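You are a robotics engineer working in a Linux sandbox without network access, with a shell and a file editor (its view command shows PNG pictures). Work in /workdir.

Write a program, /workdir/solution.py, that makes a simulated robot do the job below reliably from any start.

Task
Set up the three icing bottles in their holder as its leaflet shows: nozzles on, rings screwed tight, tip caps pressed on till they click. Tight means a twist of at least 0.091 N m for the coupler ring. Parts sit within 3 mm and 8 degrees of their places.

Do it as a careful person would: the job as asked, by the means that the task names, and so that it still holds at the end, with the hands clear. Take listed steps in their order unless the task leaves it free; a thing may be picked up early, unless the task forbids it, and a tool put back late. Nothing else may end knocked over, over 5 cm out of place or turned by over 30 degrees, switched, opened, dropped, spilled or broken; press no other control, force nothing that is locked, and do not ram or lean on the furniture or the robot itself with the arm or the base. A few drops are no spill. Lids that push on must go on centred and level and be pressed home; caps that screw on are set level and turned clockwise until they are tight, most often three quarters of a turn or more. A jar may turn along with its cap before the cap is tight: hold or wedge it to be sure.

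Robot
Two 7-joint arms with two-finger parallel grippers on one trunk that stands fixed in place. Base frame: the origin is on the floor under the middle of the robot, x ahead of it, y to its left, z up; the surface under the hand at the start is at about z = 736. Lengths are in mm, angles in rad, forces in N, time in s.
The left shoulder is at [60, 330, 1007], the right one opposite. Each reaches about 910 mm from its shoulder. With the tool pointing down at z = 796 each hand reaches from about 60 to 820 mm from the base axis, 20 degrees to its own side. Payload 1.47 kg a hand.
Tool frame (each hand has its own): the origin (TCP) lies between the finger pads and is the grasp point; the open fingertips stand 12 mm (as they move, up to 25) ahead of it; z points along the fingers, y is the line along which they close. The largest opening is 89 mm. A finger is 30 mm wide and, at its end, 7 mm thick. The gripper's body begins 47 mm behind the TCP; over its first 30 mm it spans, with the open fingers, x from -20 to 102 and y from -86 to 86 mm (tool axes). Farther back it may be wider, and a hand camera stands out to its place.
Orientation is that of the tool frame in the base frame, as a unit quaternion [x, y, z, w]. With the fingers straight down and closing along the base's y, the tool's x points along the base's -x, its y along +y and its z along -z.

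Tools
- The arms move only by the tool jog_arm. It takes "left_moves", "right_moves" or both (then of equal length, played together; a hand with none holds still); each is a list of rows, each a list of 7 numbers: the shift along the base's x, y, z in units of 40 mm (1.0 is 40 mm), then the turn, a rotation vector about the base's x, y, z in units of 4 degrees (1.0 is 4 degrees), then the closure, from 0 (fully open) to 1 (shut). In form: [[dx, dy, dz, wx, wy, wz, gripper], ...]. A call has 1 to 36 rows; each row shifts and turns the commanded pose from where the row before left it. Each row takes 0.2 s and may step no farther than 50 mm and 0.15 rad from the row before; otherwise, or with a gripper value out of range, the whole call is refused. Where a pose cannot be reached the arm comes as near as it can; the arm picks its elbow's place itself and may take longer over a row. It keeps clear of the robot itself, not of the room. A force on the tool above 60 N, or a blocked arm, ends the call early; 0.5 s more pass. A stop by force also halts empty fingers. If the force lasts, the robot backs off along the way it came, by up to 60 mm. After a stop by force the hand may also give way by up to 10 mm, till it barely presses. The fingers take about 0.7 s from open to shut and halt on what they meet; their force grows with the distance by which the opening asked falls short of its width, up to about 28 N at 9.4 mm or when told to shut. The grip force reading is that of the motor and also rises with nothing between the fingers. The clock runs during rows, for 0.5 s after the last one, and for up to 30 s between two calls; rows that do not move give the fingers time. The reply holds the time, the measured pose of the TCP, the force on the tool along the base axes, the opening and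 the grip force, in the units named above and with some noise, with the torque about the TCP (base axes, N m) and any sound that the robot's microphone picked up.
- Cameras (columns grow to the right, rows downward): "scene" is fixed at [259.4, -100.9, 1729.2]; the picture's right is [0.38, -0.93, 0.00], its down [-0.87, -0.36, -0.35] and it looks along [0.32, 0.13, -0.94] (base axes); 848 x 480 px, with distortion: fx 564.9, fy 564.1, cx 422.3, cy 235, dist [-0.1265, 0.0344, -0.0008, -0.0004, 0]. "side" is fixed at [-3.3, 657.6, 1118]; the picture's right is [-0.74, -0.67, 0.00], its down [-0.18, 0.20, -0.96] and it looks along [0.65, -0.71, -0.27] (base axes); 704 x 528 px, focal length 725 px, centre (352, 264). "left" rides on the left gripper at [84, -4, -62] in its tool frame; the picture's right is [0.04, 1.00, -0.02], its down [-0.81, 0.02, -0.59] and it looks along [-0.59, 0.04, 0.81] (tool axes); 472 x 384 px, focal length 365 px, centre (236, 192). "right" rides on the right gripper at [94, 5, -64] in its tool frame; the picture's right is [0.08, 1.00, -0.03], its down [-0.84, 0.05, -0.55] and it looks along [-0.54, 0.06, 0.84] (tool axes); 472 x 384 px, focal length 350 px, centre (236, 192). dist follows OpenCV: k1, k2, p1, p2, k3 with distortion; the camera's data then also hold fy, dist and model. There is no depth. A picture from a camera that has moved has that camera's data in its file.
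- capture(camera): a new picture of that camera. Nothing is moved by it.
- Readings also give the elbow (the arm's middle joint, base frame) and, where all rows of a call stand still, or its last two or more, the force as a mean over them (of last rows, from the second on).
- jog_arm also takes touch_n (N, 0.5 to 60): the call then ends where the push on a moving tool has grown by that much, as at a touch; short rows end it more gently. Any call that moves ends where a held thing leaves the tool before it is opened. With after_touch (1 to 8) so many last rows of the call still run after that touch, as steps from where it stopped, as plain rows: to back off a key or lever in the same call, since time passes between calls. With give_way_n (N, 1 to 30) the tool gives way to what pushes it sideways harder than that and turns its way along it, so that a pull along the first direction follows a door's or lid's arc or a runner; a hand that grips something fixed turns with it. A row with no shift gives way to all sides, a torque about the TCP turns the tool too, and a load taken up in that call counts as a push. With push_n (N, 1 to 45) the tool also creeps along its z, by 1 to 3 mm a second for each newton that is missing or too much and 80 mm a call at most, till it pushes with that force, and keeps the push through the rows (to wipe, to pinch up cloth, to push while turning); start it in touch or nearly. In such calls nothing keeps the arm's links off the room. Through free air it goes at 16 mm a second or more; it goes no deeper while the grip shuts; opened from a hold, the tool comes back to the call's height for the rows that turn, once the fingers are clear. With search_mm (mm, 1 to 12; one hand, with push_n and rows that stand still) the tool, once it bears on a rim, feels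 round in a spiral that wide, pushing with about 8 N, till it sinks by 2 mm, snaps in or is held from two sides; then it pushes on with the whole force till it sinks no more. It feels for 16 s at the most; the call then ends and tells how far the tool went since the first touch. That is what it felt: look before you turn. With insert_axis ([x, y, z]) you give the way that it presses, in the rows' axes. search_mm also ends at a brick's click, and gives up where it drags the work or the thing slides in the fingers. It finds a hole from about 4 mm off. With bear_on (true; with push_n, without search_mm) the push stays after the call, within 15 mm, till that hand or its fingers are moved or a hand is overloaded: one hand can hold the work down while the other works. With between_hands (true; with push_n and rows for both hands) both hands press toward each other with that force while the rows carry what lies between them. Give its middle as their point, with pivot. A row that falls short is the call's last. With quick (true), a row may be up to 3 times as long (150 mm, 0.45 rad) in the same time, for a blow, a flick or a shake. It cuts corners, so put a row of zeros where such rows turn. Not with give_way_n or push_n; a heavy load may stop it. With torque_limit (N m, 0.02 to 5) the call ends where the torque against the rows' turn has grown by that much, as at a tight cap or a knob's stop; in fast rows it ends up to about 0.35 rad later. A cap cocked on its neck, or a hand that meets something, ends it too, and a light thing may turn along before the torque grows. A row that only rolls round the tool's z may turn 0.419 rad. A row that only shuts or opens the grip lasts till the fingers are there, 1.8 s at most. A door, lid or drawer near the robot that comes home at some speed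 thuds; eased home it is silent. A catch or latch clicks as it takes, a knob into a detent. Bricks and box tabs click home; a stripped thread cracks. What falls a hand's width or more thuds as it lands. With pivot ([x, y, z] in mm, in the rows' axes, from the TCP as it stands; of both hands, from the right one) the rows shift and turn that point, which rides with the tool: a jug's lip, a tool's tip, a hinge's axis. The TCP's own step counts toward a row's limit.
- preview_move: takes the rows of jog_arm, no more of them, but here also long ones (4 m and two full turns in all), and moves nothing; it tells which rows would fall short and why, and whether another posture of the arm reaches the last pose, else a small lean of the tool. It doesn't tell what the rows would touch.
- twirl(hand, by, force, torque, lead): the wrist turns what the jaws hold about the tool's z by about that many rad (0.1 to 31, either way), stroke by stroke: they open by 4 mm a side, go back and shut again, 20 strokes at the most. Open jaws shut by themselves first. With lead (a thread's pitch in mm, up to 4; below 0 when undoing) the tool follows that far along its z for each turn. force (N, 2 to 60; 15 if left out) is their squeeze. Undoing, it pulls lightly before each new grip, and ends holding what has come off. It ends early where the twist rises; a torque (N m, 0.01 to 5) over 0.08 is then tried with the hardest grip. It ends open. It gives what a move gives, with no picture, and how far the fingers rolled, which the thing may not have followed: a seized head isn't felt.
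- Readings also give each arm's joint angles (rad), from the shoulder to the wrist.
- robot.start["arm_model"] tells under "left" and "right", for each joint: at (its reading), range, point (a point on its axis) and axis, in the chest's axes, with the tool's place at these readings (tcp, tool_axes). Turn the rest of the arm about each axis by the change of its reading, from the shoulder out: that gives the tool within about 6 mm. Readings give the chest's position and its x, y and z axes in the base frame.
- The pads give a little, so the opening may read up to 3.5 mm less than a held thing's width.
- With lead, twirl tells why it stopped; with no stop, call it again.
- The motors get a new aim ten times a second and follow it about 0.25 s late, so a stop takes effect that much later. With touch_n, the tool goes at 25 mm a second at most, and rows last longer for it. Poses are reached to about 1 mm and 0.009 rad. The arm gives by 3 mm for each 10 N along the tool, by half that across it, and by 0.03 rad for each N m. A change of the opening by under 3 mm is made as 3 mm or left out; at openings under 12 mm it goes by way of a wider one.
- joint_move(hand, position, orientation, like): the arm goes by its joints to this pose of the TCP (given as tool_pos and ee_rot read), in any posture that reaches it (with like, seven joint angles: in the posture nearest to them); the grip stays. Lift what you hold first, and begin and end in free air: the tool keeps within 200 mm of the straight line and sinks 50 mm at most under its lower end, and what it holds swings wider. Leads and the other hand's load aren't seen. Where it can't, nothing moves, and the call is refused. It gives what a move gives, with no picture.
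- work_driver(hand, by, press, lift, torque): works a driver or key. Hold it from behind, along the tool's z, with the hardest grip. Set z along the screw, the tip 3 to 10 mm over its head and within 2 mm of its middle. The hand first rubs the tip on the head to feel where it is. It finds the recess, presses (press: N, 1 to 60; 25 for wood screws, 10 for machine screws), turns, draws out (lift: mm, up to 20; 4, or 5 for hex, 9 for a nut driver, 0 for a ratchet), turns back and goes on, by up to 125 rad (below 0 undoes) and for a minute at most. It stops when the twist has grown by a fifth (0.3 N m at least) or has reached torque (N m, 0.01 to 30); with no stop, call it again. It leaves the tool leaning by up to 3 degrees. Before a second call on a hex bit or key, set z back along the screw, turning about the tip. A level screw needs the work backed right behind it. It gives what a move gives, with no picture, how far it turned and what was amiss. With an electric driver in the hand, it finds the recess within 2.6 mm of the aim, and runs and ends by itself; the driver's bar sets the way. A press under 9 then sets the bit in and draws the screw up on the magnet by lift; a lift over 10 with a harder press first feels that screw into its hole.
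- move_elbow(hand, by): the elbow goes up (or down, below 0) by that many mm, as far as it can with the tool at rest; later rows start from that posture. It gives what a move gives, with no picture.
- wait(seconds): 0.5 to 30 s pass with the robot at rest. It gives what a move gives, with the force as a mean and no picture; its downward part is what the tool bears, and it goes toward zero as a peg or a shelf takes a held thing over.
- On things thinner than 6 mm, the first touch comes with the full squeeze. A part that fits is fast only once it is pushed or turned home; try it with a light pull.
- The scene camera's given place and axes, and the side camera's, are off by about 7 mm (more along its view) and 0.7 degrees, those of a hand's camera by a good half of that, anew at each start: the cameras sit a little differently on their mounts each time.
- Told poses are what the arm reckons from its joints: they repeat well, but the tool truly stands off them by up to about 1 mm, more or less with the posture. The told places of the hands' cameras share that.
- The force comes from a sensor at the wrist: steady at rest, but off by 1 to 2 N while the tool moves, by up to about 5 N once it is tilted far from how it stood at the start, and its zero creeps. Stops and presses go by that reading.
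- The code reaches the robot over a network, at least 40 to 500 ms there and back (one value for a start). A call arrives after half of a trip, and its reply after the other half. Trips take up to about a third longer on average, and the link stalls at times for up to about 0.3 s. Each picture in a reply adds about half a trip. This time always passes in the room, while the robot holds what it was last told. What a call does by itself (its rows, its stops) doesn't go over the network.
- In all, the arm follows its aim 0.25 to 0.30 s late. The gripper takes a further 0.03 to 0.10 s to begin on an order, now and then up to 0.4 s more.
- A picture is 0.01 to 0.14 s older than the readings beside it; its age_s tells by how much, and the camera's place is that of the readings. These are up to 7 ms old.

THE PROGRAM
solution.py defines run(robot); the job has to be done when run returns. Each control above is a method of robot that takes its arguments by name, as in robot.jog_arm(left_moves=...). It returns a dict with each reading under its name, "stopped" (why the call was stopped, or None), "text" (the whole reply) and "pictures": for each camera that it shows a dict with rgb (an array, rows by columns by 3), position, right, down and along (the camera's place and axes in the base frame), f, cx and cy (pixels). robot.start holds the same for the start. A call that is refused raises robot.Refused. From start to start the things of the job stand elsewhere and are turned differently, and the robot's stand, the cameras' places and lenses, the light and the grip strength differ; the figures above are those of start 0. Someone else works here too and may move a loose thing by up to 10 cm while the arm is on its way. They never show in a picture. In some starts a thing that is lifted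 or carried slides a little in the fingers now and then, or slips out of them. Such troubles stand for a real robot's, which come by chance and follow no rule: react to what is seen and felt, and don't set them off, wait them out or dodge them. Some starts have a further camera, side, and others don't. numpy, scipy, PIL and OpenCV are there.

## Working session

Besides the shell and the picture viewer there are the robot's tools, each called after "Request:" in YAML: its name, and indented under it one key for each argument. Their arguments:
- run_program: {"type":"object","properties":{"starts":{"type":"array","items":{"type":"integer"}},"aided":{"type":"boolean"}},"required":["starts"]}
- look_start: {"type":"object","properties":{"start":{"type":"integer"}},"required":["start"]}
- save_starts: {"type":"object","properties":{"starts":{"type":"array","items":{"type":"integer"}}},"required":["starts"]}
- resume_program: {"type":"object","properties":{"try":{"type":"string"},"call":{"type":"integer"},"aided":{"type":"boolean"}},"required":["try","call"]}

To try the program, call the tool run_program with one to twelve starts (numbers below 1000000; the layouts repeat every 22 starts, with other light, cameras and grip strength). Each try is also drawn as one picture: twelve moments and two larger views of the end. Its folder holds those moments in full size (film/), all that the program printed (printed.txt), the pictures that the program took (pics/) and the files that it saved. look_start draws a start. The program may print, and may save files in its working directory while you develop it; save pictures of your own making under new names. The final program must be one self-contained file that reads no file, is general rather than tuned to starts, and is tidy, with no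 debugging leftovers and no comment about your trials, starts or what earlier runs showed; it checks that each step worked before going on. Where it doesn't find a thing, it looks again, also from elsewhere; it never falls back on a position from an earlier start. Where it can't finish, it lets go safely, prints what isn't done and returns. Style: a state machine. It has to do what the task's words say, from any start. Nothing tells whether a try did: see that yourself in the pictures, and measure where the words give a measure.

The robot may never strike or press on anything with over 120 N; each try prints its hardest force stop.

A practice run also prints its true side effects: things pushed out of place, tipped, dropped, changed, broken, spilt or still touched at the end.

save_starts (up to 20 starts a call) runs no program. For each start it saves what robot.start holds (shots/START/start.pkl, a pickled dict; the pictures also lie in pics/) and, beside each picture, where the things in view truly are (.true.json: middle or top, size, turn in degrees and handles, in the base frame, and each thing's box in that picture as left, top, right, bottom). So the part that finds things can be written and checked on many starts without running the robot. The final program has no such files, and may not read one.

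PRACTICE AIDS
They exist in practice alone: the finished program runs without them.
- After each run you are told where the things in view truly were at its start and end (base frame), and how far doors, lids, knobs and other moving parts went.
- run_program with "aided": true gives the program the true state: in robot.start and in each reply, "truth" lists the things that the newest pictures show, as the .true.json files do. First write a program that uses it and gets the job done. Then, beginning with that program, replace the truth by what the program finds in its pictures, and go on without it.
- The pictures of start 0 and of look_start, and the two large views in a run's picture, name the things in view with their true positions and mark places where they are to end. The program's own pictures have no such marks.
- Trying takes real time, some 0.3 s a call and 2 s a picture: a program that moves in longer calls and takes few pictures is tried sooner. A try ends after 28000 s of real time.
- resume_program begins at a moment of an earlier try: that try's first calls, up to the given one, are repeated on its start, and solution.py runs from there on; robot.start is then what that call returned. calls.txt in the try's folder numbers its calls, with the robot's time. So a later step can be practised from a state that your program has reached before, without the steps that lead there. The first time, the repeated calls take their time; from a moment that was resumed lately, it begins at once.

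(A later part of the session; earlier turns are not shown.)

Request:
run_program:
  starts: [64,65,66,67,68,69,70,71,72,73,74,75]
  aided: false

```text
start 64: the program ran to its end; ended at 672 s after 406 calls; force stops 0; side effects: none; picture: runs/030_start64/film.png
truly, at the start (base frame, mm): bottle holder middle [644.0, -53.0, 762.0], turned 6.0 degrees; blue icing bottle middle [595.0, 259.0, 806.0], turned -114.0 degrees; star nozzle middle [735.0, -373.0, 769.0], turned 22.0 degrees; green icing bottle middle [713.0, 223.0, 806.0], turned 108.0 degrees; writing nozzle middle [749.0, -243.0, 769.0], turned 149.0 degrees; pink icing bottle middle [758.0, 156.0, 806.0], turned -70.0 degrees; leaf nozzle middle [688.0, -361.0, 769.0], turned 159.0 degrees; coupler ring middle [575.0, -283.0, 760.0], turned -130.0 degrees; blue tip cap middle [727.0, -326.0, 762.0], turned 41.0 degrees; coupler ring middle [664.0, -264.0, 760.0], turned -20.0 degrees; green tip cap middle [607.0, -173.0, 762.0], turned 92.0 degrees; coupler ring middle [644.0, -327.0, 760.0], turned -8.0 degrees; pink tip cap middle [614.0, -256.0, 762.0], turned 109.0 degrees; nozzle board middle [664.0, -276.0, 748.0], turned -106.0 degrees
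truly, at the end (base frame, mm): bottle holder middle [644.0, -53.0, 762.0], turned 6.0 degrees; blue icing bottle middle [557.0, -55.0, 807.0], turned -86.0 degrees; star nozzle middle [557.0, -55.0, 869.0], turned 40.0 degrees; green icing bottle middle [644.0, -45.0, 807.0], turned -175.0 degrees; writing nozzle middle [645.0, -45.0, 869.0], turned 167.0 degrees; pink icing bottle middle [731.0, -37.0, 807.0], turned -86.0 degrees; leaf nozzle middle [731.0, -36.0, 869.0], turned -163.0 degrees; coupler ring middle [731.0, -37.0, 848.0], turned 128.0 degrees; blue tip cap middle [557.0, -55.0, 881.0], turned 69.0 degrees; coupler ring middle [644.0, -45.0, 848.0], turned -123.0 degrees; green tip cap middle [645.0, -45.0, 881.0], turned 106.0 degrees; coupler ring middle [557.0, -55.0, 848.0], turned -109.0 degrees; pink tip cap middle [731.0, -36.0, 881.0], turned 126.0 degrees; pink t-shirt middle [547.0, 571.0, 776.0], its own corners (two of the hem, then the upper outer ends) [[626.0, 573.0, 745.0], [554.0, 567.0, 745.0], [500.0, 670.0, 745.0], [600.0, 492.0, 745.0]], the middle of its top edge [463.0, 596.0, 749.0], 20% lying open; tea towel middle [532.0, -601.0, 764.0], its own corners [[666.0, -593.0, 745.0], [597.0, -542.0, 745.0], [400.0, -649.0, 745.0], [499.0, -615.0, 772.0]], 21% lying open
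Done: the three bottles stand in the holder with their nozzles, tight rings and clicked caps.

start 65: the program ran to its end; ended at 802 s after 429 calls; force stops 0; side effects: none; picture: runs/030_start65/film.png
truly, at the start (base frame, mm): bottle holder middle [599.0, -18.0, 754.0], turned -116.0 degrees; pink icing bottle middle [673.0, 188.0, 797.0], turned -78.0 degrees; star nozzle middle [831.0, -214.0, 762.0], turned -70.0 degrees; blue icing bottle middle [606.0, 386.0, 759.0], turned -76.0 degrees; writing nozzle middle [736.0, -383.0, 762.0], turned -93.0 degrees; green icing bottle middle [548.0, 349.0, 790.0], turned -95.0 degrees; leaf nozzle middle [826.0, -270.0, 762.0], turned -174.0 degrees; coupler ring middle [735.0, -227.0, 753.0], turned 112.0 degrees; pink tip cap middle [685.0, -263.0, 754.0], turned -84.0 degrees; coupler ring middle [639.0, -362.0, 753.0], turned -75.0 degrees; blue tip cap middle [656.0, -206.0, 754.0], turned -100.0 degrees; coupler ring middle [767.0, -318.0, 753.0], turned -99.0 degrees; green tip cap middle [722.0, -337.0, 754.0], turned -114.0 degrees; bottle board middle [631.0, 215.0, 740.0], turned -96.0 degrees; nozzle board middle [739.0, -287.0, 741.0], turned -95.0 degrees
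truly, at the end (base frame, mm): bottle holder middle [600.0, -18.0, 754.0], turned -116.0 degrees; pink icing bottle middle [644.0, 56.0, 798.0], turned -117.0 degrees; star nozzle middle [644.0, 56.0, 859.0], turned -43.0 degrees; blue icing bottle middle [607.0, -21.0, 798.0], turned -27.0 degrees; writing nozzle middle [606.0, -22.0, 859.0], turned -81.0 degrees; green icing bottle middle [569.0, -99.0, 798.0], turned -117.0 degrees; leaf nozzle middle [569.0, -99.0, 859.0], turned 176.0 degrees; coupler ring middle [607.0, -21.0, 839.0], turned -22.0 degrees; pink tip cap middle [644.0, 56.0, 871.0], turned -70.0 degrees; coupler ring middle [644.0, 56.0, 839.0], turned 169.0 degrees; blue tip cap middle [606.0, -22.0, 871.0], turned -84.0 degrees; coupler ring middle [569.0, -99.0, 839.0], turned 130.0 degrees; green tip cap middle [569.0, -99.0, 871.0], turned -87.0 degrees; pink t-shirt middle [464.0, 547.0, 768.0], its own corners (two of the hem, then the upper outer ends) [[542.0, 562.0, 738.0], [472.0, 544.0, 738.0], [403.0, 638.0, 738.0], [528.0, 478.0, 738.0]], the middle of its top edge [378.0, 559.0, 742.0], 20% lying open
Done: the three bottles stand in the holder with their nozzles, tight rings and clicked caps.

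start 66: the program ran to its end; ended at 805 s after 400 calls; force stops 0; side effects: none; picture: runs/030_start66/film.png
truly, at the start (base frame, mm): bottle holder middle [547.0, -21.0, 753.0], turned -142.0 degrees; pink icing bottle middle [531.0, 194.0, 796.0], turned 135.0 degrees; star nozzle middle [689.0, -184.0, 761.0], turned -117.0 degrees; blue icing bottle middle [712.0, 188.0, 796.0], turned -172.0 degrees; writing nozzle middle [707.0, -290.0, 761.0], turned 79.0 degrees; green icing bottle middle [565.0, 377.0, 788.0], turned -110.0 degrees; leaf nozzle middle [654.0, -229.0, 761.0], turned 161.0 degrees; coupler ring middle [618.0, -188.0, 752.0], turned -77.0 degrees; pink tip cap middle [541.0, -308.0, 754.0], turned 12.0 degrees; coupler ring middle [554.0, -171.0, 752.0], turned -177.0 degrees; blue tip cap middle [530.0, -276.0, 754.0], turned -91.0 degrees; coupler ring middle [632.0, -312.0, 752.0], turned -106.0 degrees; green tip cap middle [553.0, -345.0, 754.0], turned -124.0 degrees; nozzle board middle [607.0, -235.0, 740.0], turned -76.0 degrees; bottle board middle [613.0, 250.0, 740.0], turned -81.0 degrees; tea towel middle [479.0, -566.0, 756.0], its own corners [[614.0, -557.0, 737.0], [544.0, -506.0, 737.0], [348.0, -615.0, 737.0], [447.0, -580.0, 764.0]], 21% lying open
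truly, at the end (base frame, mm): bottle holder middle [547.0, -21.0, 753.0], turned -142.0 degrees; pink icing bottle middle [618.0, 24.0, 796.0], turned -144.0 degrees; star nozzle middle [618.0, 24.0, 856.0], turned -135.0 degrees; blue icing bottle middle [552.0, -27.0, 796.0], turned 127.0 degrees; writing nozzle middle [552.0, -27.0, 856.0], turned 151.0 degrees; green icing bottle middle [485.0, -79.0, 796.0], turned -53.0 degrees; leaf nozzle middle [485.0, -78.0, 856.0], turned 172.0 degrees; coupler ring middle [485.0, -79.0, 836.0], turned 39.0 degrees; pink tip cap middle [618.0, 24.0, 867.0], turned 46.0 degrees; coupler ring middle [618.0, 24.0, 836.0], turned -64.0 degrees; blue tip cap middle [552.0, -27.0, 867.0], turned -17.0 degrees; coupler ring middle [552.0, -27.0, 836.0], turned 19.0 degrees; green tip cap middle [485.0, -78.0, 867.0], turned -42.0 degrees; tea towel middle [479.0, -566.0, 756.0], its own corners [[614.0, -557.0, 737.0], [544.0, -506.0, 737.0], [348.0, -615.0, 737.0], [447.0, -580.0, 764.0]], 21% lying open; pink t-shirt middle [483.0, 606.0, 768.0], its own corners (two of the hem, then the upper outer ends) [[562.0, 609.0, 738.0], [490.0, 602.0, 737.0], [435.0, 705.0, 737.0], [536.0, 528.0, 737.0]], the middle of its top edge [399.0, 630.0, 741.0], 20% lying open
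Done: the three bottles stand in the holder with their nozzles, tight rings and clicked caps.

start 67: the program ran to its end; ended at 660 s after 406 calls; force stops 0; side effects: none; picture: runs/030_start67/film.png
truly, at the start (base frame, mm): bottle holder middle [585.0, -81.0, 762.0], turned 161.0 degrees; pink icing bottle middle [697.0, 172.0, 804.0], turned 174.0 degrees; star nozzle middle [681.0, -423.0, 768.0], turned 116.0 degrees; blue icing bottle middle [748.0, 57.0, 804.0], turned 10.0 degrees; writing nozzle middle [680.0, -519.0, 761.0], turned -19.0 degrees; green icing bottle middle [653.0, 65.0, 804.0], turned -123.0 degrees; leaf nozzle middle [649.0, -410.0, 768.0], turned 111.0 degrees; coupler ring middle [581.0, -364.0, 760.0], turned 128.0 degrees; pink tip cap middle [512.0, -521.0, 761.0], turned 61.0 degrees; coupler ring middle [574.0, -447.0, 760.0], turned -24.0 degrees; blue tip cap middle [523.0, -439.0, 761.0], turned -45.0 degrees; coupler ring middle [556.0, -505.0, 760.0], turned 28.0 degrees; green tip cap middle [535.0, -335.0, 761.0], turned -57.0 degrees; bottle board middle [712.0, 116.0, 749.0], turned -86.0 degrees; nozzle board middle [585.0, -450.0, 749.0], turned -109.0 degrees
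truly, at the end (base frame, mm): bottle holder middle [581.0, -77.0, 762.0], turned 160.0 degrees; pink icing bottle middle [657.0, -112.0, 804.0], turned 158.0 degrees; star nozzle middle [656.0, -113.0, 863.0], turned 158.0 degrees; blue icing bottle middle [579.0, -84.0, 804.0], turned -22.0 degrees; writing nozzle middle [579.0, -85.0, 863.0], turned 15.0 degrees; green icing bottle middle [502.0, -56.0, 804.0], turned -111.0 degrees; leaf nozzle middle [502.0, -56.0, 863.0], turned 154.0 degrees; coupler ring middle [502.0, -56.0, 843.0], turned 39.0 degrees; pink tip cap middle [656.0, -113.0, 874.0], turned 99.0 degrees; coupler ring middle [657.0, -112.0, 843.0], turned -110.0 degrees; blue tip cap middle [579.0, -85.0, 874.0], turned -2.0 degrees; coupler ring middle [579.0, -84.0, 843.0], turned -51.0 degrees; green tip cap middle [502.0, -56.0, 874.0], turned -24.0 degrees; nozzle board middle [585.0, -450.0, 749.0], turned -109.0 degrees; tea towel middle [404.0, -706.0, 765.0], its own corners [[538.0, -723.0, 746.0], [479.0, -660.0, 746.0], [265.0, -730.0, 746.0], [369.0, -715.0, 772.0]], 21% lying open; pink t-shirt middle [626.0, 444.0, 777.0], its own corners (two of the hem, then the upper outer ends) [[704.0, 432.0, 746.0], [632.0, 439.0, 746.0], [598.0, 550.0, 746.0], [664.0, 358.0, 746.0]], the middle of its top edge [548.0, 483.0, 750.0], 20% lying open
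Done: the three bottles stand in the holder with their nozzles, tight rings and clicked caps.

start 68: the program ran to its end; ended at 899 s after 447 calls; force stops 0; side effects: none; picture: runs/030_start68/film.png
truly, at the start (base frame, mm): bottle holder middle [693.0, 21.0, 750.0], turned -142.0 degrees; blue icing bottle middle [720.0, 366.0, 794.0], turned -16.0 degrees; star nozzle middle [595.0, -342.0, 749.0], turned 33.0 degrees; green icing bottle middle [542.0, 370.0, 786.0], turned -20.0 degrees; writing nozzle middle [763.0, -215.0, 757.0], turned 27.0 degrees; pink icing bottle middle [752.0, 216.0, 794.0], turned 144.0 degrees; leaf nozzle middle [684.0, -154.0, 757.0], turned -11.0 degrees; coupler ring middle [732.0, -282.0, 748.0], turned 45.0 degrees; blue tip cap middle [597.0, -195.0, 750.0], turned 47.0 degrees; coupler ring middle [676.0, -223.0, 748.0], turned -85.0 degrees; green tip cap middle [728.0, -174.0, 750.0], turned -26.0 degrees; coupler ring middle [650.0, -292.0, 748.0], turned -152.0 degrees; pink tip cap middle [763.0, -386.0, 742.0], turned -117.0 degrees; nozzle board middle [653.0, -235.0, 736.0], turned -115.0 degrees; tea towel middle [465.0, -527.0, 752.0], its own corners [[599.0, -535.0, 733.0], [537.0, -475.0, 733.0], [328.0, -559.0, 733.0], [430.0, -537.0, 760.0]], 21% lying open; bottle board middle [722.0, 293.0, 736.0], turned -96.0 degrees
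truly, at the end (base frame, mm): bottle holder middle [694.0, 20.0, 750.0], turned -143.0 degrees; blue icing bottle middle [767.0, 66.0, 794.0], turned -54.0 degrees; star nozzle middle [768.0, 66.0, 855.0], turned 66.0 degrees; green icing bottle middle [698.0, 14.0, 794.0], turned 35.0 degrees; writing nozzle middle [699.0, 14.0, 855.0], turned 6.0 degrees; pink icing bottle middle [630.0, -38.0, 794.0], turned 126.0 degrees; leaf nozzle middle [630.0, -38.0, 855.0], turned 1.0 degrees; coupler ring middle [630.0, -38.0, 834.0], turned -124.0 degrees; blue tip cap middle [768.0, 66.0, 867.0], turned 98.0 degrees; coupler ring middle [698.0, 14.0, 834.0], turned 92.0 degrees; green tip cap middle [699.0, 14.0, 867.0], turned -12.0 degrees; coupler ring middle [767.0, 66.0, 834.0], turned 37.0 degrees; pink tip cap middle [630.0, -38.0, 867.0], turned -15.0 degrees; tea towel middle [465.0, -527.0, 752.0], its own corners [[599.0, -535.0, 733.0], [537.0, -475.0, 733.0], [328.0, -559.0, 733.0], [430.0, -537.0, 760.0]], 21% lying open
put_on: the right hand has no free way
Done: the three bottles stand in the holder with their nozzles, tight rings and clicked caps.

start 69: the program ran to its end; ended at 740 s after 388 calls; force stops 0; side effects: none; picture: runs/030_start69/film.png
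truly, at the start (base frame, mm): bottle holder middle [613.0, 32.0, 753.0], turned 20.0 degrees; blue icing bottle middle [718.0, 258.0, 795.0], turned 142.0 degrees; star nozzle middle [601.0, -292.0, 760.0], turned -100.0 degrees; pink icing bottle middle [660.0, 295.0, 795.0], turned -162.0 degrees; writing nozzle middle [719.0, -291.0, 752.0], turned -43.0 degrees; green icing bottle middle [577.0, 440.0, 786.0], turned -172.0 degrees; leaf nozzle middle [655.0, -226.0, 760.0], turned -53.0 degrees; coupler ring middle [593.0, -193.0, 752.0], turned -56.0 degrees; blue tip cap middle [580.0, -134.0, 745.0], turned 51.0 degrees; coupler ring middle [619.0, -319.0, 752.0], turned 128.0 degrees; pink tip cap middle [727.0, -353.0, 745.0], turned 86.0 degrees; coupler ring middle [561.0, -371.0, 744.0], turned -67.0 degrees; green tip cap middle [542.0, -234.0, 754.0], turned 35.0 degrees; nozzle board middle [612.0, -256.0, 741.0], turned -101.0 degrees; tea towel middle [477.0, -550.0, 757.0], its own corners [[611.0, -544.0, 737.0], [543.0, -492.0, 737.0], [344.0, -596.0, 737.0], [444.0, -564.0, 764.0]], 21% lying open; bottle board middle [657.0, 282.0, 741.0], turned -86.0 degrees
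truly, at the end (base frame, mm): bottle holder middle [614.0, 32.0, 753.0], turned 18.0 degrees; blue icing bottle middle [536.0, 13.0, 794.0], turned 107.0 degrees; star nozzle middle [535.0, 13.0, 851.0], turned -11.0 degrees; pink icing bottle middle [612.0, 38.0, 794.0], turned -164.0 degrees; writing nozzle middle [612.0, 38.0, 851.0], turned -15.0 degrees; green icing bottle middle [688.0, 63.0, 794.0], turned -164.0 degrees; leaf nozzle middle [687.0, 63.0, 851.0], turned -26.0 degrees; coupler ring middle [688.0, 63.0, 832.0], turned 165.0 degrees; blue tip cap middle [535.0, 13.0, 862.0], turned 21.0 degrees; coupler ring middle [612.0, 38.0, 832.0], turned 1.0 degrees; pink tip cap middle [612.0, 38.0, 862.0], turned 115.0 degrees; coupler ring middle [536.0, 13.0, 832.0], turned -179.0 degrees; green tip cap middle [687.0, 63.0, 862.0], turned 63.0 degrees; tea towel middle [477.0, -550.0, 757.0], its own corners [[611.0, -544.0, 737.0], [543.0, -492.0, 737.0], [344.0, -596.0, 737.0], [444.0, -564.0, 764.0]], 21% lying open; pink t-shirt middle [509.0, 621.0, 768.0], its own corners (two of the hem, then the upper outer ends) [[589.0, 623.0, 738.0], [516.0, 617.0, 738.0], [464.0, 722.0, 738.0], [561.0, 542.0, 738.0]], the middle of its top edge [426.0, 648.0, 741.0], 20% lying open; nozzle board middle [612.0, -256.0, 741.0], turned -101.0 degrees
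Done: the three bottles stand in the holder with their nozzles, tight rings and clicked caps.

start 70: the program ran to its end; ended at 1014 s after 518 calls; force stops 0; side effects: none; picture: runs/030_start70/film.png
truly, at the start (base frame, mm): bottle holder middle [603.0, 14.0, 753.0], turned 147.0 degrees; pink icing bottle middle [809.0, 175.0, 796.0], turned 132.0 degrees; star nozzle middle [712.0, -373.0, 760.0], turned -93.0 degrees; blue icing bottle middle [763.0, 270.0, 796.0], turned 43.0 degrees; writing nozzle middle [578.0, -270.0, 760.0], turned -147.0 degrees; green icing bottle middle [536.0, 267.0, 788.0], turned 19.0 degrees; leaf nozzle middle [581.0, -369.0, 760.0], turned -151.0 degrees; coupler ring middle [644.0, -243.0, 751.0], turned 19.0 degrees; pink tip cap middle [618.0, -174.0, 745.0], turned 65.0 degrees; coupler ring middle [578.0, -186.0, 751.0], turned -118.0 degrees; blue tip cap middle [697.0, -278.0, 753.0], turned 145.0 degrees; coupler ring middle [678.0, -388.0, 751.0], turned 163.0 degrees; green tip cap middle [501.0, -222.0, 745.0], turned -64.0 degrees; nozzle board middle [642.0, -301.0, 740.0], turned -101.0 degrees
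truly, at the end (base frame, mm): bottle holder middle [603.0, 14.0, 753.0], turned 147.0 degrees; pink icing bottle middle [669.0, -37.0, 796.0], turned 145.0 degrees; star nozzle middle [670.0, -37.0, 855.0], turned -78.0 degrees; blue icing bottle middle [599.0, 8.0, 796.0], turned 56.0 degrees; writing nozzle middle [599.0, 8.0, 855.0], turned -121.0 degrees; green icing bottle middle [530.0, 53.0, 796.0], turned -35.0 degrees; leaf nozzle middle [530.0, 53.0, 855.0], turned -114.0 degrees; coupler ring middle [599.0, 8.0, 835.0], turned 168.0 degrees; pink tip cap middle [670.0, -37.0, 866.0], turned 8.0 degrees; coupler ring middle [530.0, 53.0, 835.0], turned 27.0 degrees; blue tip cap middle [599.0, 8.0, 866.0], turned 172.0 degrees; coupler ring middle [669.0, -37.0, 835.0], turned -37.0 degrees; green tip cap middle [530.0, 53.0, 866.0], turned 162.0 degrees; tea towel middle [475.0, -571.0, 756.0], its own corners [[610.0, -573.0, 737.0], [545.0, -517.0, 737.0], [340.0, -610.0, 737.0], [441.0, -583.0, 763.0]], 21% lying open; pink t-shirt middle [571.0, 596.0, 768.0], its own corners (two of the hem, then the upper outer ends) [[650.0, 593.0, 737.0], [577.0, 592.0, 737.0], [531.0, 699.0, 737.0], [618.0, 515.0, 737.0]], the middle of its top edge [489.0, 627.0, 741.0], 20% lying open
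take: the right hand has no free way
Done: the three bottles stand in the holder with their nozzles, tight rings and clicked caps.

start 71: the program ran to its end; ended at 891 s after 512 calls; force stops 0; side effects: none; picture: runs/030_start71/film.png
truly, at the start (base frame, mm): bottle holder middle [618.0, 20.0, 748.0], turned 3.0 degrees; pink icing bottle middle [697.0, 347.0, 791.0], turned 18.0 degrees; star nozzle middle [568.0, -389.0, 747.0], turned -83.0 degrees; blue icing bottle middle [739.0, 292.0, 791.0], turned -132.0 degrees; writing nozzle middle [683.0, -310.0, 754.0], turned 13.0 degrees; green icing bottle middle [565.0, 369.0, 791.0], turned 29.0 degrees; leaf nozzle middle [723.0, -171.0, 754.0], turned 179.0 degrees; coupler ring middle [758.0, -273.0, 738.0], turned 165.0 degrees; pink tip cap middle [565.0, -279.0, 747.0], turned -159.0 degrees; coupler ring middle [560.0, -211.0, 746.0], turned 41.0 degrees; blue tip cap middle [584.0, -182.0, 747.0], turned -125.0 degrees; coupler ring middle [647.0, -260.0, 746.0], turned -109.0 degrees; green tip cap middle [708.0, -386.0, 740.0], turned 168.0 degrees; nozzle board middle [639.0, -255.0, 734.0], turned -84.0 degrees; bottle board middle [637.0, 295.0, 735.0], turned -90.0 degrees; tea towel middle [524.0, -598.0, 751.0], its own corners [[658.0, -584.0, 731.0], [587.0, -536.0, 731.0], [394.0, -652.0, 731.0], [492.0, -614.0, 758.0]], 21% lying open
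truly, at the end (base frame, mm): bottle holder middle [618.0, 20.0, 748.0], turned 3.0 degrees; pink icing bottle middle [534.0, 23.0, 791.0], turned 1.0 degrees; star nozzle middle [534.0, 23.0, 850.0], turned -36.0 degrees; blue icing bottle middle [617.0, 28.0, 791.0], turned -87.0 degrees; writing nozzle middle [617.0, 28.0, 850.0], turned 52.0 degrees; green icing bottle middle [701.0, 32.0, 791.0], turned 2.0 degrees; leaf nozzle middle [700.0, 32.0, 850.0], turned -168.0 degrees; coupler ring middle [534.0, 23.0, 830.0], turned -29.0 degrees; pink tip cap middle [534.0, 23.0, 861.0], turned -133.0 degrees; coupler ring middle [617.0, 28.0, 830.0], turned 178.0 degrees; blue tip cap middle [617.0, 28.0, 861.0], turned -110.0 degrees; coupler ring middle [701.0, 32.0, 830.0], turned 44.0 degrees; green tip cap middle [700.0, 32.0, 861.0], turned -128.0 degrees; pink t-shirt middle [484.0, 573.0, 762.0], its own corners (two of the hem, then the upper outer ends) [[563.0, 579.0, 732.0], [491.0, 570.0, 732.0], [433.0, 670.0, 731.0], [541.0, 497.0, 731.0]], the middle of its top edge [400.0, 594.0, 735.0], 20% lying open; tea towel middle [524.0, -598.0, 751.0], its own corners [[658.0, -584.0, 731.0], [587.0, -536.0, 731.0], [394.0, -652.0, 731.0], [492.0, -614.0, 758.0]], 21% lying open
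put_on: stopped in row 4 (right hand): the held thing left the tool; the commanded pose is now the measured one
Done: the three bottles stand in the holder with their nozzles, tight rings and clicked caps.

start 72: the program ran to its end; ended at 701 s after 395 calls; force stops 0; side effects: none; picture: runs/030_start72/film.png
truly, at the start (base frame, mm): bottle holder middle [665.0, 162.0, 762.0], turned 22.0 degrees; blue icing bottle middle [602.0, 320.0, 803.0], turned -101.0 degrees; star nozzle middle [728.0, -70.0, 769.0], turned -69.0 degrees; pink icing bottle middle [625.0, 444.0, 803.0], turned 118.0 degrees; writing nozzle middle [630.0, -214.0, 769.0], turned -149.0 degrees; green icing bottle middle [747.0, 480.0, 803.0], turned 38.0 degrees; leaf nozzle middle [756.0, -88.0, 769.0], turned 14.0 degrees; coupler ring middle [748.0, -244.0, 761.0], turned 10.0 degrees; blue tip cap middle [652.0, -85.0, 762.0], turned -110.0 degrees; coupler ring middle [585.0, -109.0, 761.0], turned 0.0 degrees; pink tip cap middle [622.0, -42.0, 762.0], turned -1.0 degrees; coupler ring middle [657.0, -196.0, 761.0], turned 150.0 degrees; green tip cap middle [725.0, -227.0, 762.0], turned -108.0 degrees; tea towel middle [541.0, -447.0, 766.0], its own corners [[676.0, -437.0, 747.0], [606.0, -386.0, 747.0], [410.0, -496.0, 747.0], [509.0, -461.0, 773.0]], 21% lying open; bottle board middle [692.0, 406.0, 750.0], turned -87.0 degrees
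truly, at the end (base frame, mm): bottle holder middle [666.0, 161.0, 762.0], turned 22.0 degrees; blue icing bottle middle [590.0, 139.0, 803.0], turned -70.0 degrees; star nozzle middle [590.0, 138.0, 859.0], turned -14.0 degrees; pink icing bottle middle [663.0, 168.0, 803.0], turned 110.0 degrees; writing nozzle middle [663.0, 167.0, 859.0], turned 1.0 degrees; green icing bottle middle [737.0, 197.0, 803.0], turned 20.0 degrees; leaf nozzle middle [737.0, 197.0, 859.0], turned 39.0 degrees; coupler ring middle [663.0, 168.0, 840.0], turned -59.0 degrees; blue tip cap middle [590.0, 138.0, 870.0], turned -91.0 degrees; coupler ring middle [590.0, 139.0, 840.0], turned -86.0 degrees; pink tip cap middle [663.0, 167.0, 870.0], turned 20.0 degrees; coupler ring middle [737.0, 197.0, 840.0], turned 79.0 degrees; green tip cap middle [737.0, 197.0, 870.0], turned -75.0 degrees; tea towel middle [541.0, -447.0, 766.0], its own corners [[676.0, -437.0, 747.0], [606.0, -386.0, 747.0], [410.0, -496.0, 747.0], [509.0, -461.0, 773.0]], 21% lying open
Done: the three bottles stand in the holder with their nozzles, tight rings and clicked caps.

start 73: the program ran to its end; ended at 3321 s after 1788 calls; force stops 0; side effects: none; picture: runs/030_start73/film.png
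truly, at the start (base frame, mm): bottle holder middle [634.0, 88.0, 755.0], turned -88.0 degrees; blue icing bottle middle [701.0, 292.0, 796.0], turned -33.0 degrees; star nozzle middle [764.0, -164.0, 763.0], turned 25.0 degrees; green icing bottle middle [452.0, 325.0, 789.0], turned -18.0 degrees; writing nozzle middle [767.0, -209.0, 763.0], turned 124.0 degrees; pink icing bottle middle [673.0, 464.0, 789.0], turned -33.0 degrees; leaf nozzle middle [799.0, -68.0, 755.0], turned -2.0 degrees; coupler ring middle [706.0, -93.0, 746.0], turned -158.0 degrees; blue tip cap middle [646.0, -100.0, 748.0], turned 92.0 degrees; coupler ring middle [712.0, -213.0, 755.0], turned 168.0 degrees; green tip cap middle [734.0, -277.0, 756.0], turned -98.0 degrees; coupler ring middle [829.0, -265.0, 755.0], turned -166.0 degrees; pink tip cap middle [722.0, -304.0, 756.0], turned 95.0 degrees; bottle board middle [643.0, 336.0, 743.0], turned -81.0 degrees
truly, at the end (base frame, mm): bottle holder middle [636.0, 88.0, 755.0], turned -90.0 degrees; blue icing bottle middle [643.0, 168.0, 796.0], turned -90.0 degrees; star nozzle middle [764.0, -164.0, 763.0], turned 25.0 degrees; green icing bottle middle [642.0, 88.0, 796.0], turned 0.0 degrees; writing nozzle middle [642.0, 168.0, 853.0], turned 144.0 degrees; pink icing bottle middle [643.0, 9.0, 796.0], turned -91.0 degrees; leaf nozzle middle [642.0, 8.0, 853.0], turned 7.0 degrees; coupler ring middle [706.0, -93.0, 746.0], turned -158.0 degrees; blue tip cap middle [639.0, 167.0, 862.0], turned 83.0 degrees; coupler ring middle [643.0, 168.0, 834.0], turned -65.0 degrees; green tip cap middle [734.0, -277.0, 756.0], turned -98.0 degrees; coupler ring middle [643.0, 9.0, 834.0], turned -53.0 degrees; pink tip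 cap middle [642.0, 8.0, 864.0], turned 75.0 degrees; pink t-shirt middle [400.0, 615.0, 771.0], its own corners (two of the hem, then the upper outer ends) [[476.0, 637.0, 740.0], [408.0, 613.0, 740.0], [330.0, 700.0, 740.0], [470.0, 552.0, 740.0]], the middle of its top edge [313.0, 619.0, 744.0], 20% lying open
take: the fingers met something on their way to the silver nozzle
study: the silver nozzle is not where it seemed to be
study: the silver nozzle is not where it seemed to be
study: the silver nozzle is not where it seemed to be
study: the silver nozzle is not where it seemed to be
nudge: no hand has the room to push
nudge: the fingers met something on their way down
nudge: no hand has the room to push
study: the silver nozzle is not where it seemed to be
nudge: no hand has the room to push
study: the silver nozzle is not where it seemed to be
nudge: no hand has the room to push
nudge: no hand has the room to push
study: the silver nozzle is not where it seemed to be
click: the blue cap did not click
click: the blue cap did not click
click: the blue cap did not click
click: the blue cap did not click
study: the silver nozzle is not where it seemed to be
nudge: no hand has the room to push
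study: the silver nozzle is not where it seemed to be
nudge: no hand has the room to push
nudge: no hand has the room to push
Not done: the blue bottle has a cap that has not clicked; the green bottle has no nozzle.

start 74: the program ran to its end; ended at 1045 s after 466 calls; force stops 0; side effects: none; picture: runs/030_start74/film.png
truly, at the start (base frame, mm): bottle holder middle [586.0, -50.0, 749.0], turned 138.0 degrees; green icing bottle middle [555.0, 130.0, 790.0], turned 48.0 degrees; star nozzle middle [566.0, -430.0, 756.0], turned 41.0 degrees; blue icing bottle middle [646.0, 219.0, 790.0], turned -52.0 degrees; writing nozzle middle [607.0, -343.0, 756.0], turned 145.0 degrees; pink icing bottle middle [721.0, 69.0, 790.0], turned 10.0 degrees; leaf nozzle middle [484.0, -421.0, 756.0], turned 1.0 degrees; coupler ring middle [492.0, -365.0, 747.0], turned -78.0 degrees; green tip cap middle [585.0, -246.0, 741.0], turned -111.0 degrees; coupler ring middle [697.0, -437.0, 739.0], turned -129.0 degrees; blue tip cap middle [637.0, -410.0, 749.0], turned 127.0 degrees; coupler ring middle [540.0, -249.0, 744.0], turned -176.0 degrees; pink tip cap middle [493.0, -288.0, 749.0], turned -17.0 degrees; nozzle board middle [576.0, -366.0, 736.0], turned -103.0 degrees; bottle board middle [659.0, 158.0, 736.0], turned -100.0 degrees; tea towel middle [419.0, -646.0, 752.0], its own corners [[554.0, -653.0, 733.0], [491.0, -594.0, 733.0], [283.0, -679.0, 733.0], [385.0, -657.0, 760.0]], 21% lying open
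truly, at the end (base frame, mm): bottle holder middle [586.0, -50.0, 749.0], turned 138.0 degrees; green icing bottle middle [641.0, -110.0, 790.0], turned 47.0 degrees; star nozzle middle [641.0, -110.0, 847.0], turned 69.0 degrees; blue icing bottle middle [582.0, -55.0, 790.0], turned -44.0 degrees; writing nozzle middle [581.0, -56.0, 847.0], turned 162.0 degrees; pink icing bottle middle [522.0, -1.0, 790.0], turned -44.0 degrees; leaf nozzle middle [523.0, -1.0, 847.0], turned 51.0 degrees; coupler ring middle [582.0, -55.0, 828.0], turned 142.0 degrees; green tip cap middle [641.0, -110.0, 858.0], turned 4.0 degrees; coupler ring middle [641.0, -110.0, 828.0], turned 80.0 degrees; blue tip cap middle [581.0, -56.0, 858.0], turned 166.0 degrees; coupler ring middle [522.0, -1.0, 828.0], turned 10.0 degrees; pink tip cap middle [523.0, -1.0, 858.0], turned 18.0 degrees; tea towel middle [419.0, -646.0, 752.0], its own corners [[554.0, -653.0, 733.0], [491.0, -594.0, 733.0], [283.0, -679.0, 733.0], [385.0, -657.0, 760.0]], 21% lying open; pink t-shirt middle [563.0, 517.0, 764.0], its own corners (two of the hem, then the upper outer ends) [[642.0, 511.0, 733.0], [569.0, 512.0, 733.0], [527.0, 621.0, 733.0], [607.0, 433.0, 733.0]], the middle of its top edge [483.0, 551.0, 737.0], 20% lying open; nozzle board middle [576.0, -366.0, 736.0], turned -103.0 degrees
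Done: the three bottles stand in the holder with their nozzles, tight rings and clicked caps.

start 75: the program ran to its end; ended at 753 s after 434 calls; force stops 0; side effects: none; picture: runs/030_start75/film.png
truly, at the start (base frame, mm): bottle holder middle [716.0, 55.0, 756.0], turned 148.0 degrees; pink icing bottle middle [824.0, 398.0, 792.0], turned -127.0 degrees; star nozzle middle [770.0, -355.0, 754.0], turned -47.0 degrees; green icing bottle middle [638.0, 299.0, 800.0], turned -50.0 degrees; writing nozzle middle [807.0, -254.0, 754.0], turned 23.0 degrees; blue icing bottle middle [847.0, 295.0, 800.0], turned -97.0 degrees; leaf nozzle middle [722.0, -349.0, 754.0], turned 79.0 degrees; coupler ring middle [604.0, -253.0, 754.0], turned 165.0 degrees; pink tip cap middle [769.0, -327.0, 755.0], turned 154.0 degrees; coupler ring middle [691.0, -310.0, 754.0], turned 119.0 degrees; green tip cap middle [733.0, -272.0, 755.0], turned -39.0 degrees; coupler ring middle [607.0, -306.0, 754.0], turned 71.0 degrees; blue tip cap middle [623.0, -207.0, 755.0], turned -144.0 degrees; tea towel middle [521.0, -526.0, 758.0], its own corners [[655.0, -532.0, 738.0], [592.0, -474.0, 738.0], [384.0, -560.0, 738.0], [487.0, -537.0, 765.0]], 21% lying open; nozzle board middle [690.0, -241.0, 742.0], turned -89.0 degrees
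truly, at the end (base frame, mm): bottle holder middle [716.0, 55.0, 756.0], turned 148.0 degrees; pink icing bottle middle [785.0, 1.0, 800.0], turned -122.0 degrees; star nozzle middle [785.0, 1.0, 861.0], turned 41.0 degrees; green icing bottle middle [712.0, 48.0, 800.0], turned -124.0 degrees; writing nozzle middle [713.0, 48.0, 861.0], turned 28.0 degrees; blue icing bottle middle [639.0, 95.0, 800.0], turned -124.0 degrees; leaf nozzle middle [638.0, 96.0, 861.0], turned 174.0 degrees; coupler ring middle [639.0, 95.0, 841.0], turned -31.0 degrees; pink tip cap middle [785.0, 1.0, 873.0], turned -167.0 degrees; coupler ring middle [712.0, 48.0, 841.0], turned -76.0 degrees; green tip cap middle [713.0, 48.0, 873.0], turned -24.0 degrees; coupler ring middle [785.0, 1.0, 841.0], turned -159.0 degrees; blue tip cap middle [638.0, 96.0, 873.0], turned -131.0 degrees; tea towel middle [521.0, -526.0, 758.0], its own corners [[655.0, -532.0, 738.0], [592.0, -474.0, 738.0], [384.0, -560.0, 738.0], [487.0, -537.0, 765.0]], 21% lying open
Done: the three bottles stand in the holder with their nozzles, tight rings and clicked caps.
```

```bash
cd /workdir; cp solution.py dev/final_030.py; ls runs/030_start73 | head; ls runs/030_start73/pics | wc -l; head -80 runs/030_start73/calls.txt | cut -c1-160
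```

```text
calls.txt
film
film.png
pics
printed.txt
solution.py
938
1 3.4 s joint_move
2 6.8 s joint_move
3 6.9 s capture
4 12.9 s joint_move
5 15.1 s joint_move
6 16.1 s jog_arm
7 16.3 s capture
8 18.2 s joint_move
9 20.2 s joint_move
10 21.3 s jog_arm
11 21.4 s capture
12 23.5 s joint_move
13 25.4 s joint_move
14 26.5 s jog_arm
15 26.7 s capture
16 30.4 s joint_move
17 31.4 s jog_arm
18 34.0 s joint_move
19 35.1 s jog_arm
20 35.3 s capture
21 37.5 s joint_move
22 39.5 s joint_move
23 40.6 s jog_arm
24 40.8 s capture
25 42.8 s joint_move
26 44.7 s joint_move
27 45.8 s jog_arm
28 45.9 s capture
29 49.7 s joint_move
30 52.9 s joint_move
31 54.8 s jog_arm
32 54.9 s capture
33 57.7 s joint_move
34 59.6 s joint_move
35 61.4 s jog_arm
36 61.6 s capture
37 65.3 s joint_move
38 66.5 s jog_arm
39 66.6 s capture
40 70.5 s joint_move
41 71.5 s jog_arm
42 71.7 s capture
43 80.8 s joint_move
44 82.3 s joint_move
45 83.4 s jog_arm
46 85.2 s joint_move
47 86.8 s joint_move
48 87.9 s jog_arm
49 88.1 s capture
50 92.3 s joint_move
51 93.4 s jog_arm
52 93.5 s capture
53 103.5 s joint_move
54 104.7 s jog_arm
55 104.8 s capture
56 107.3 s joint_move
57 108.4 s jog_arm
58 108.6 s capture
59 115.5 s joint_move
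60 116.5 s jog_arm
61 116.7 s capture
62 119.2 s joint_move
63 120.4 s jog_arm
64 120.5 s capture
65 128.3 s joint_move
66 129.4 s jog_arm
67 129.6 s capture
68 133.8 s joint_move
69 134.9 s jog_arm
70 135.1 s capture
71 140.8 s joint_move
72 141.8 s jog_arm
73 142.0 s capture
74 144.4 s joint_move
75 145.4 s jog_arm
76 145.6 s capture
77 149.9 s joint_move
78 150.9 s jog_arm
79 151.1 s capture
80 154.9 s joint_move
```

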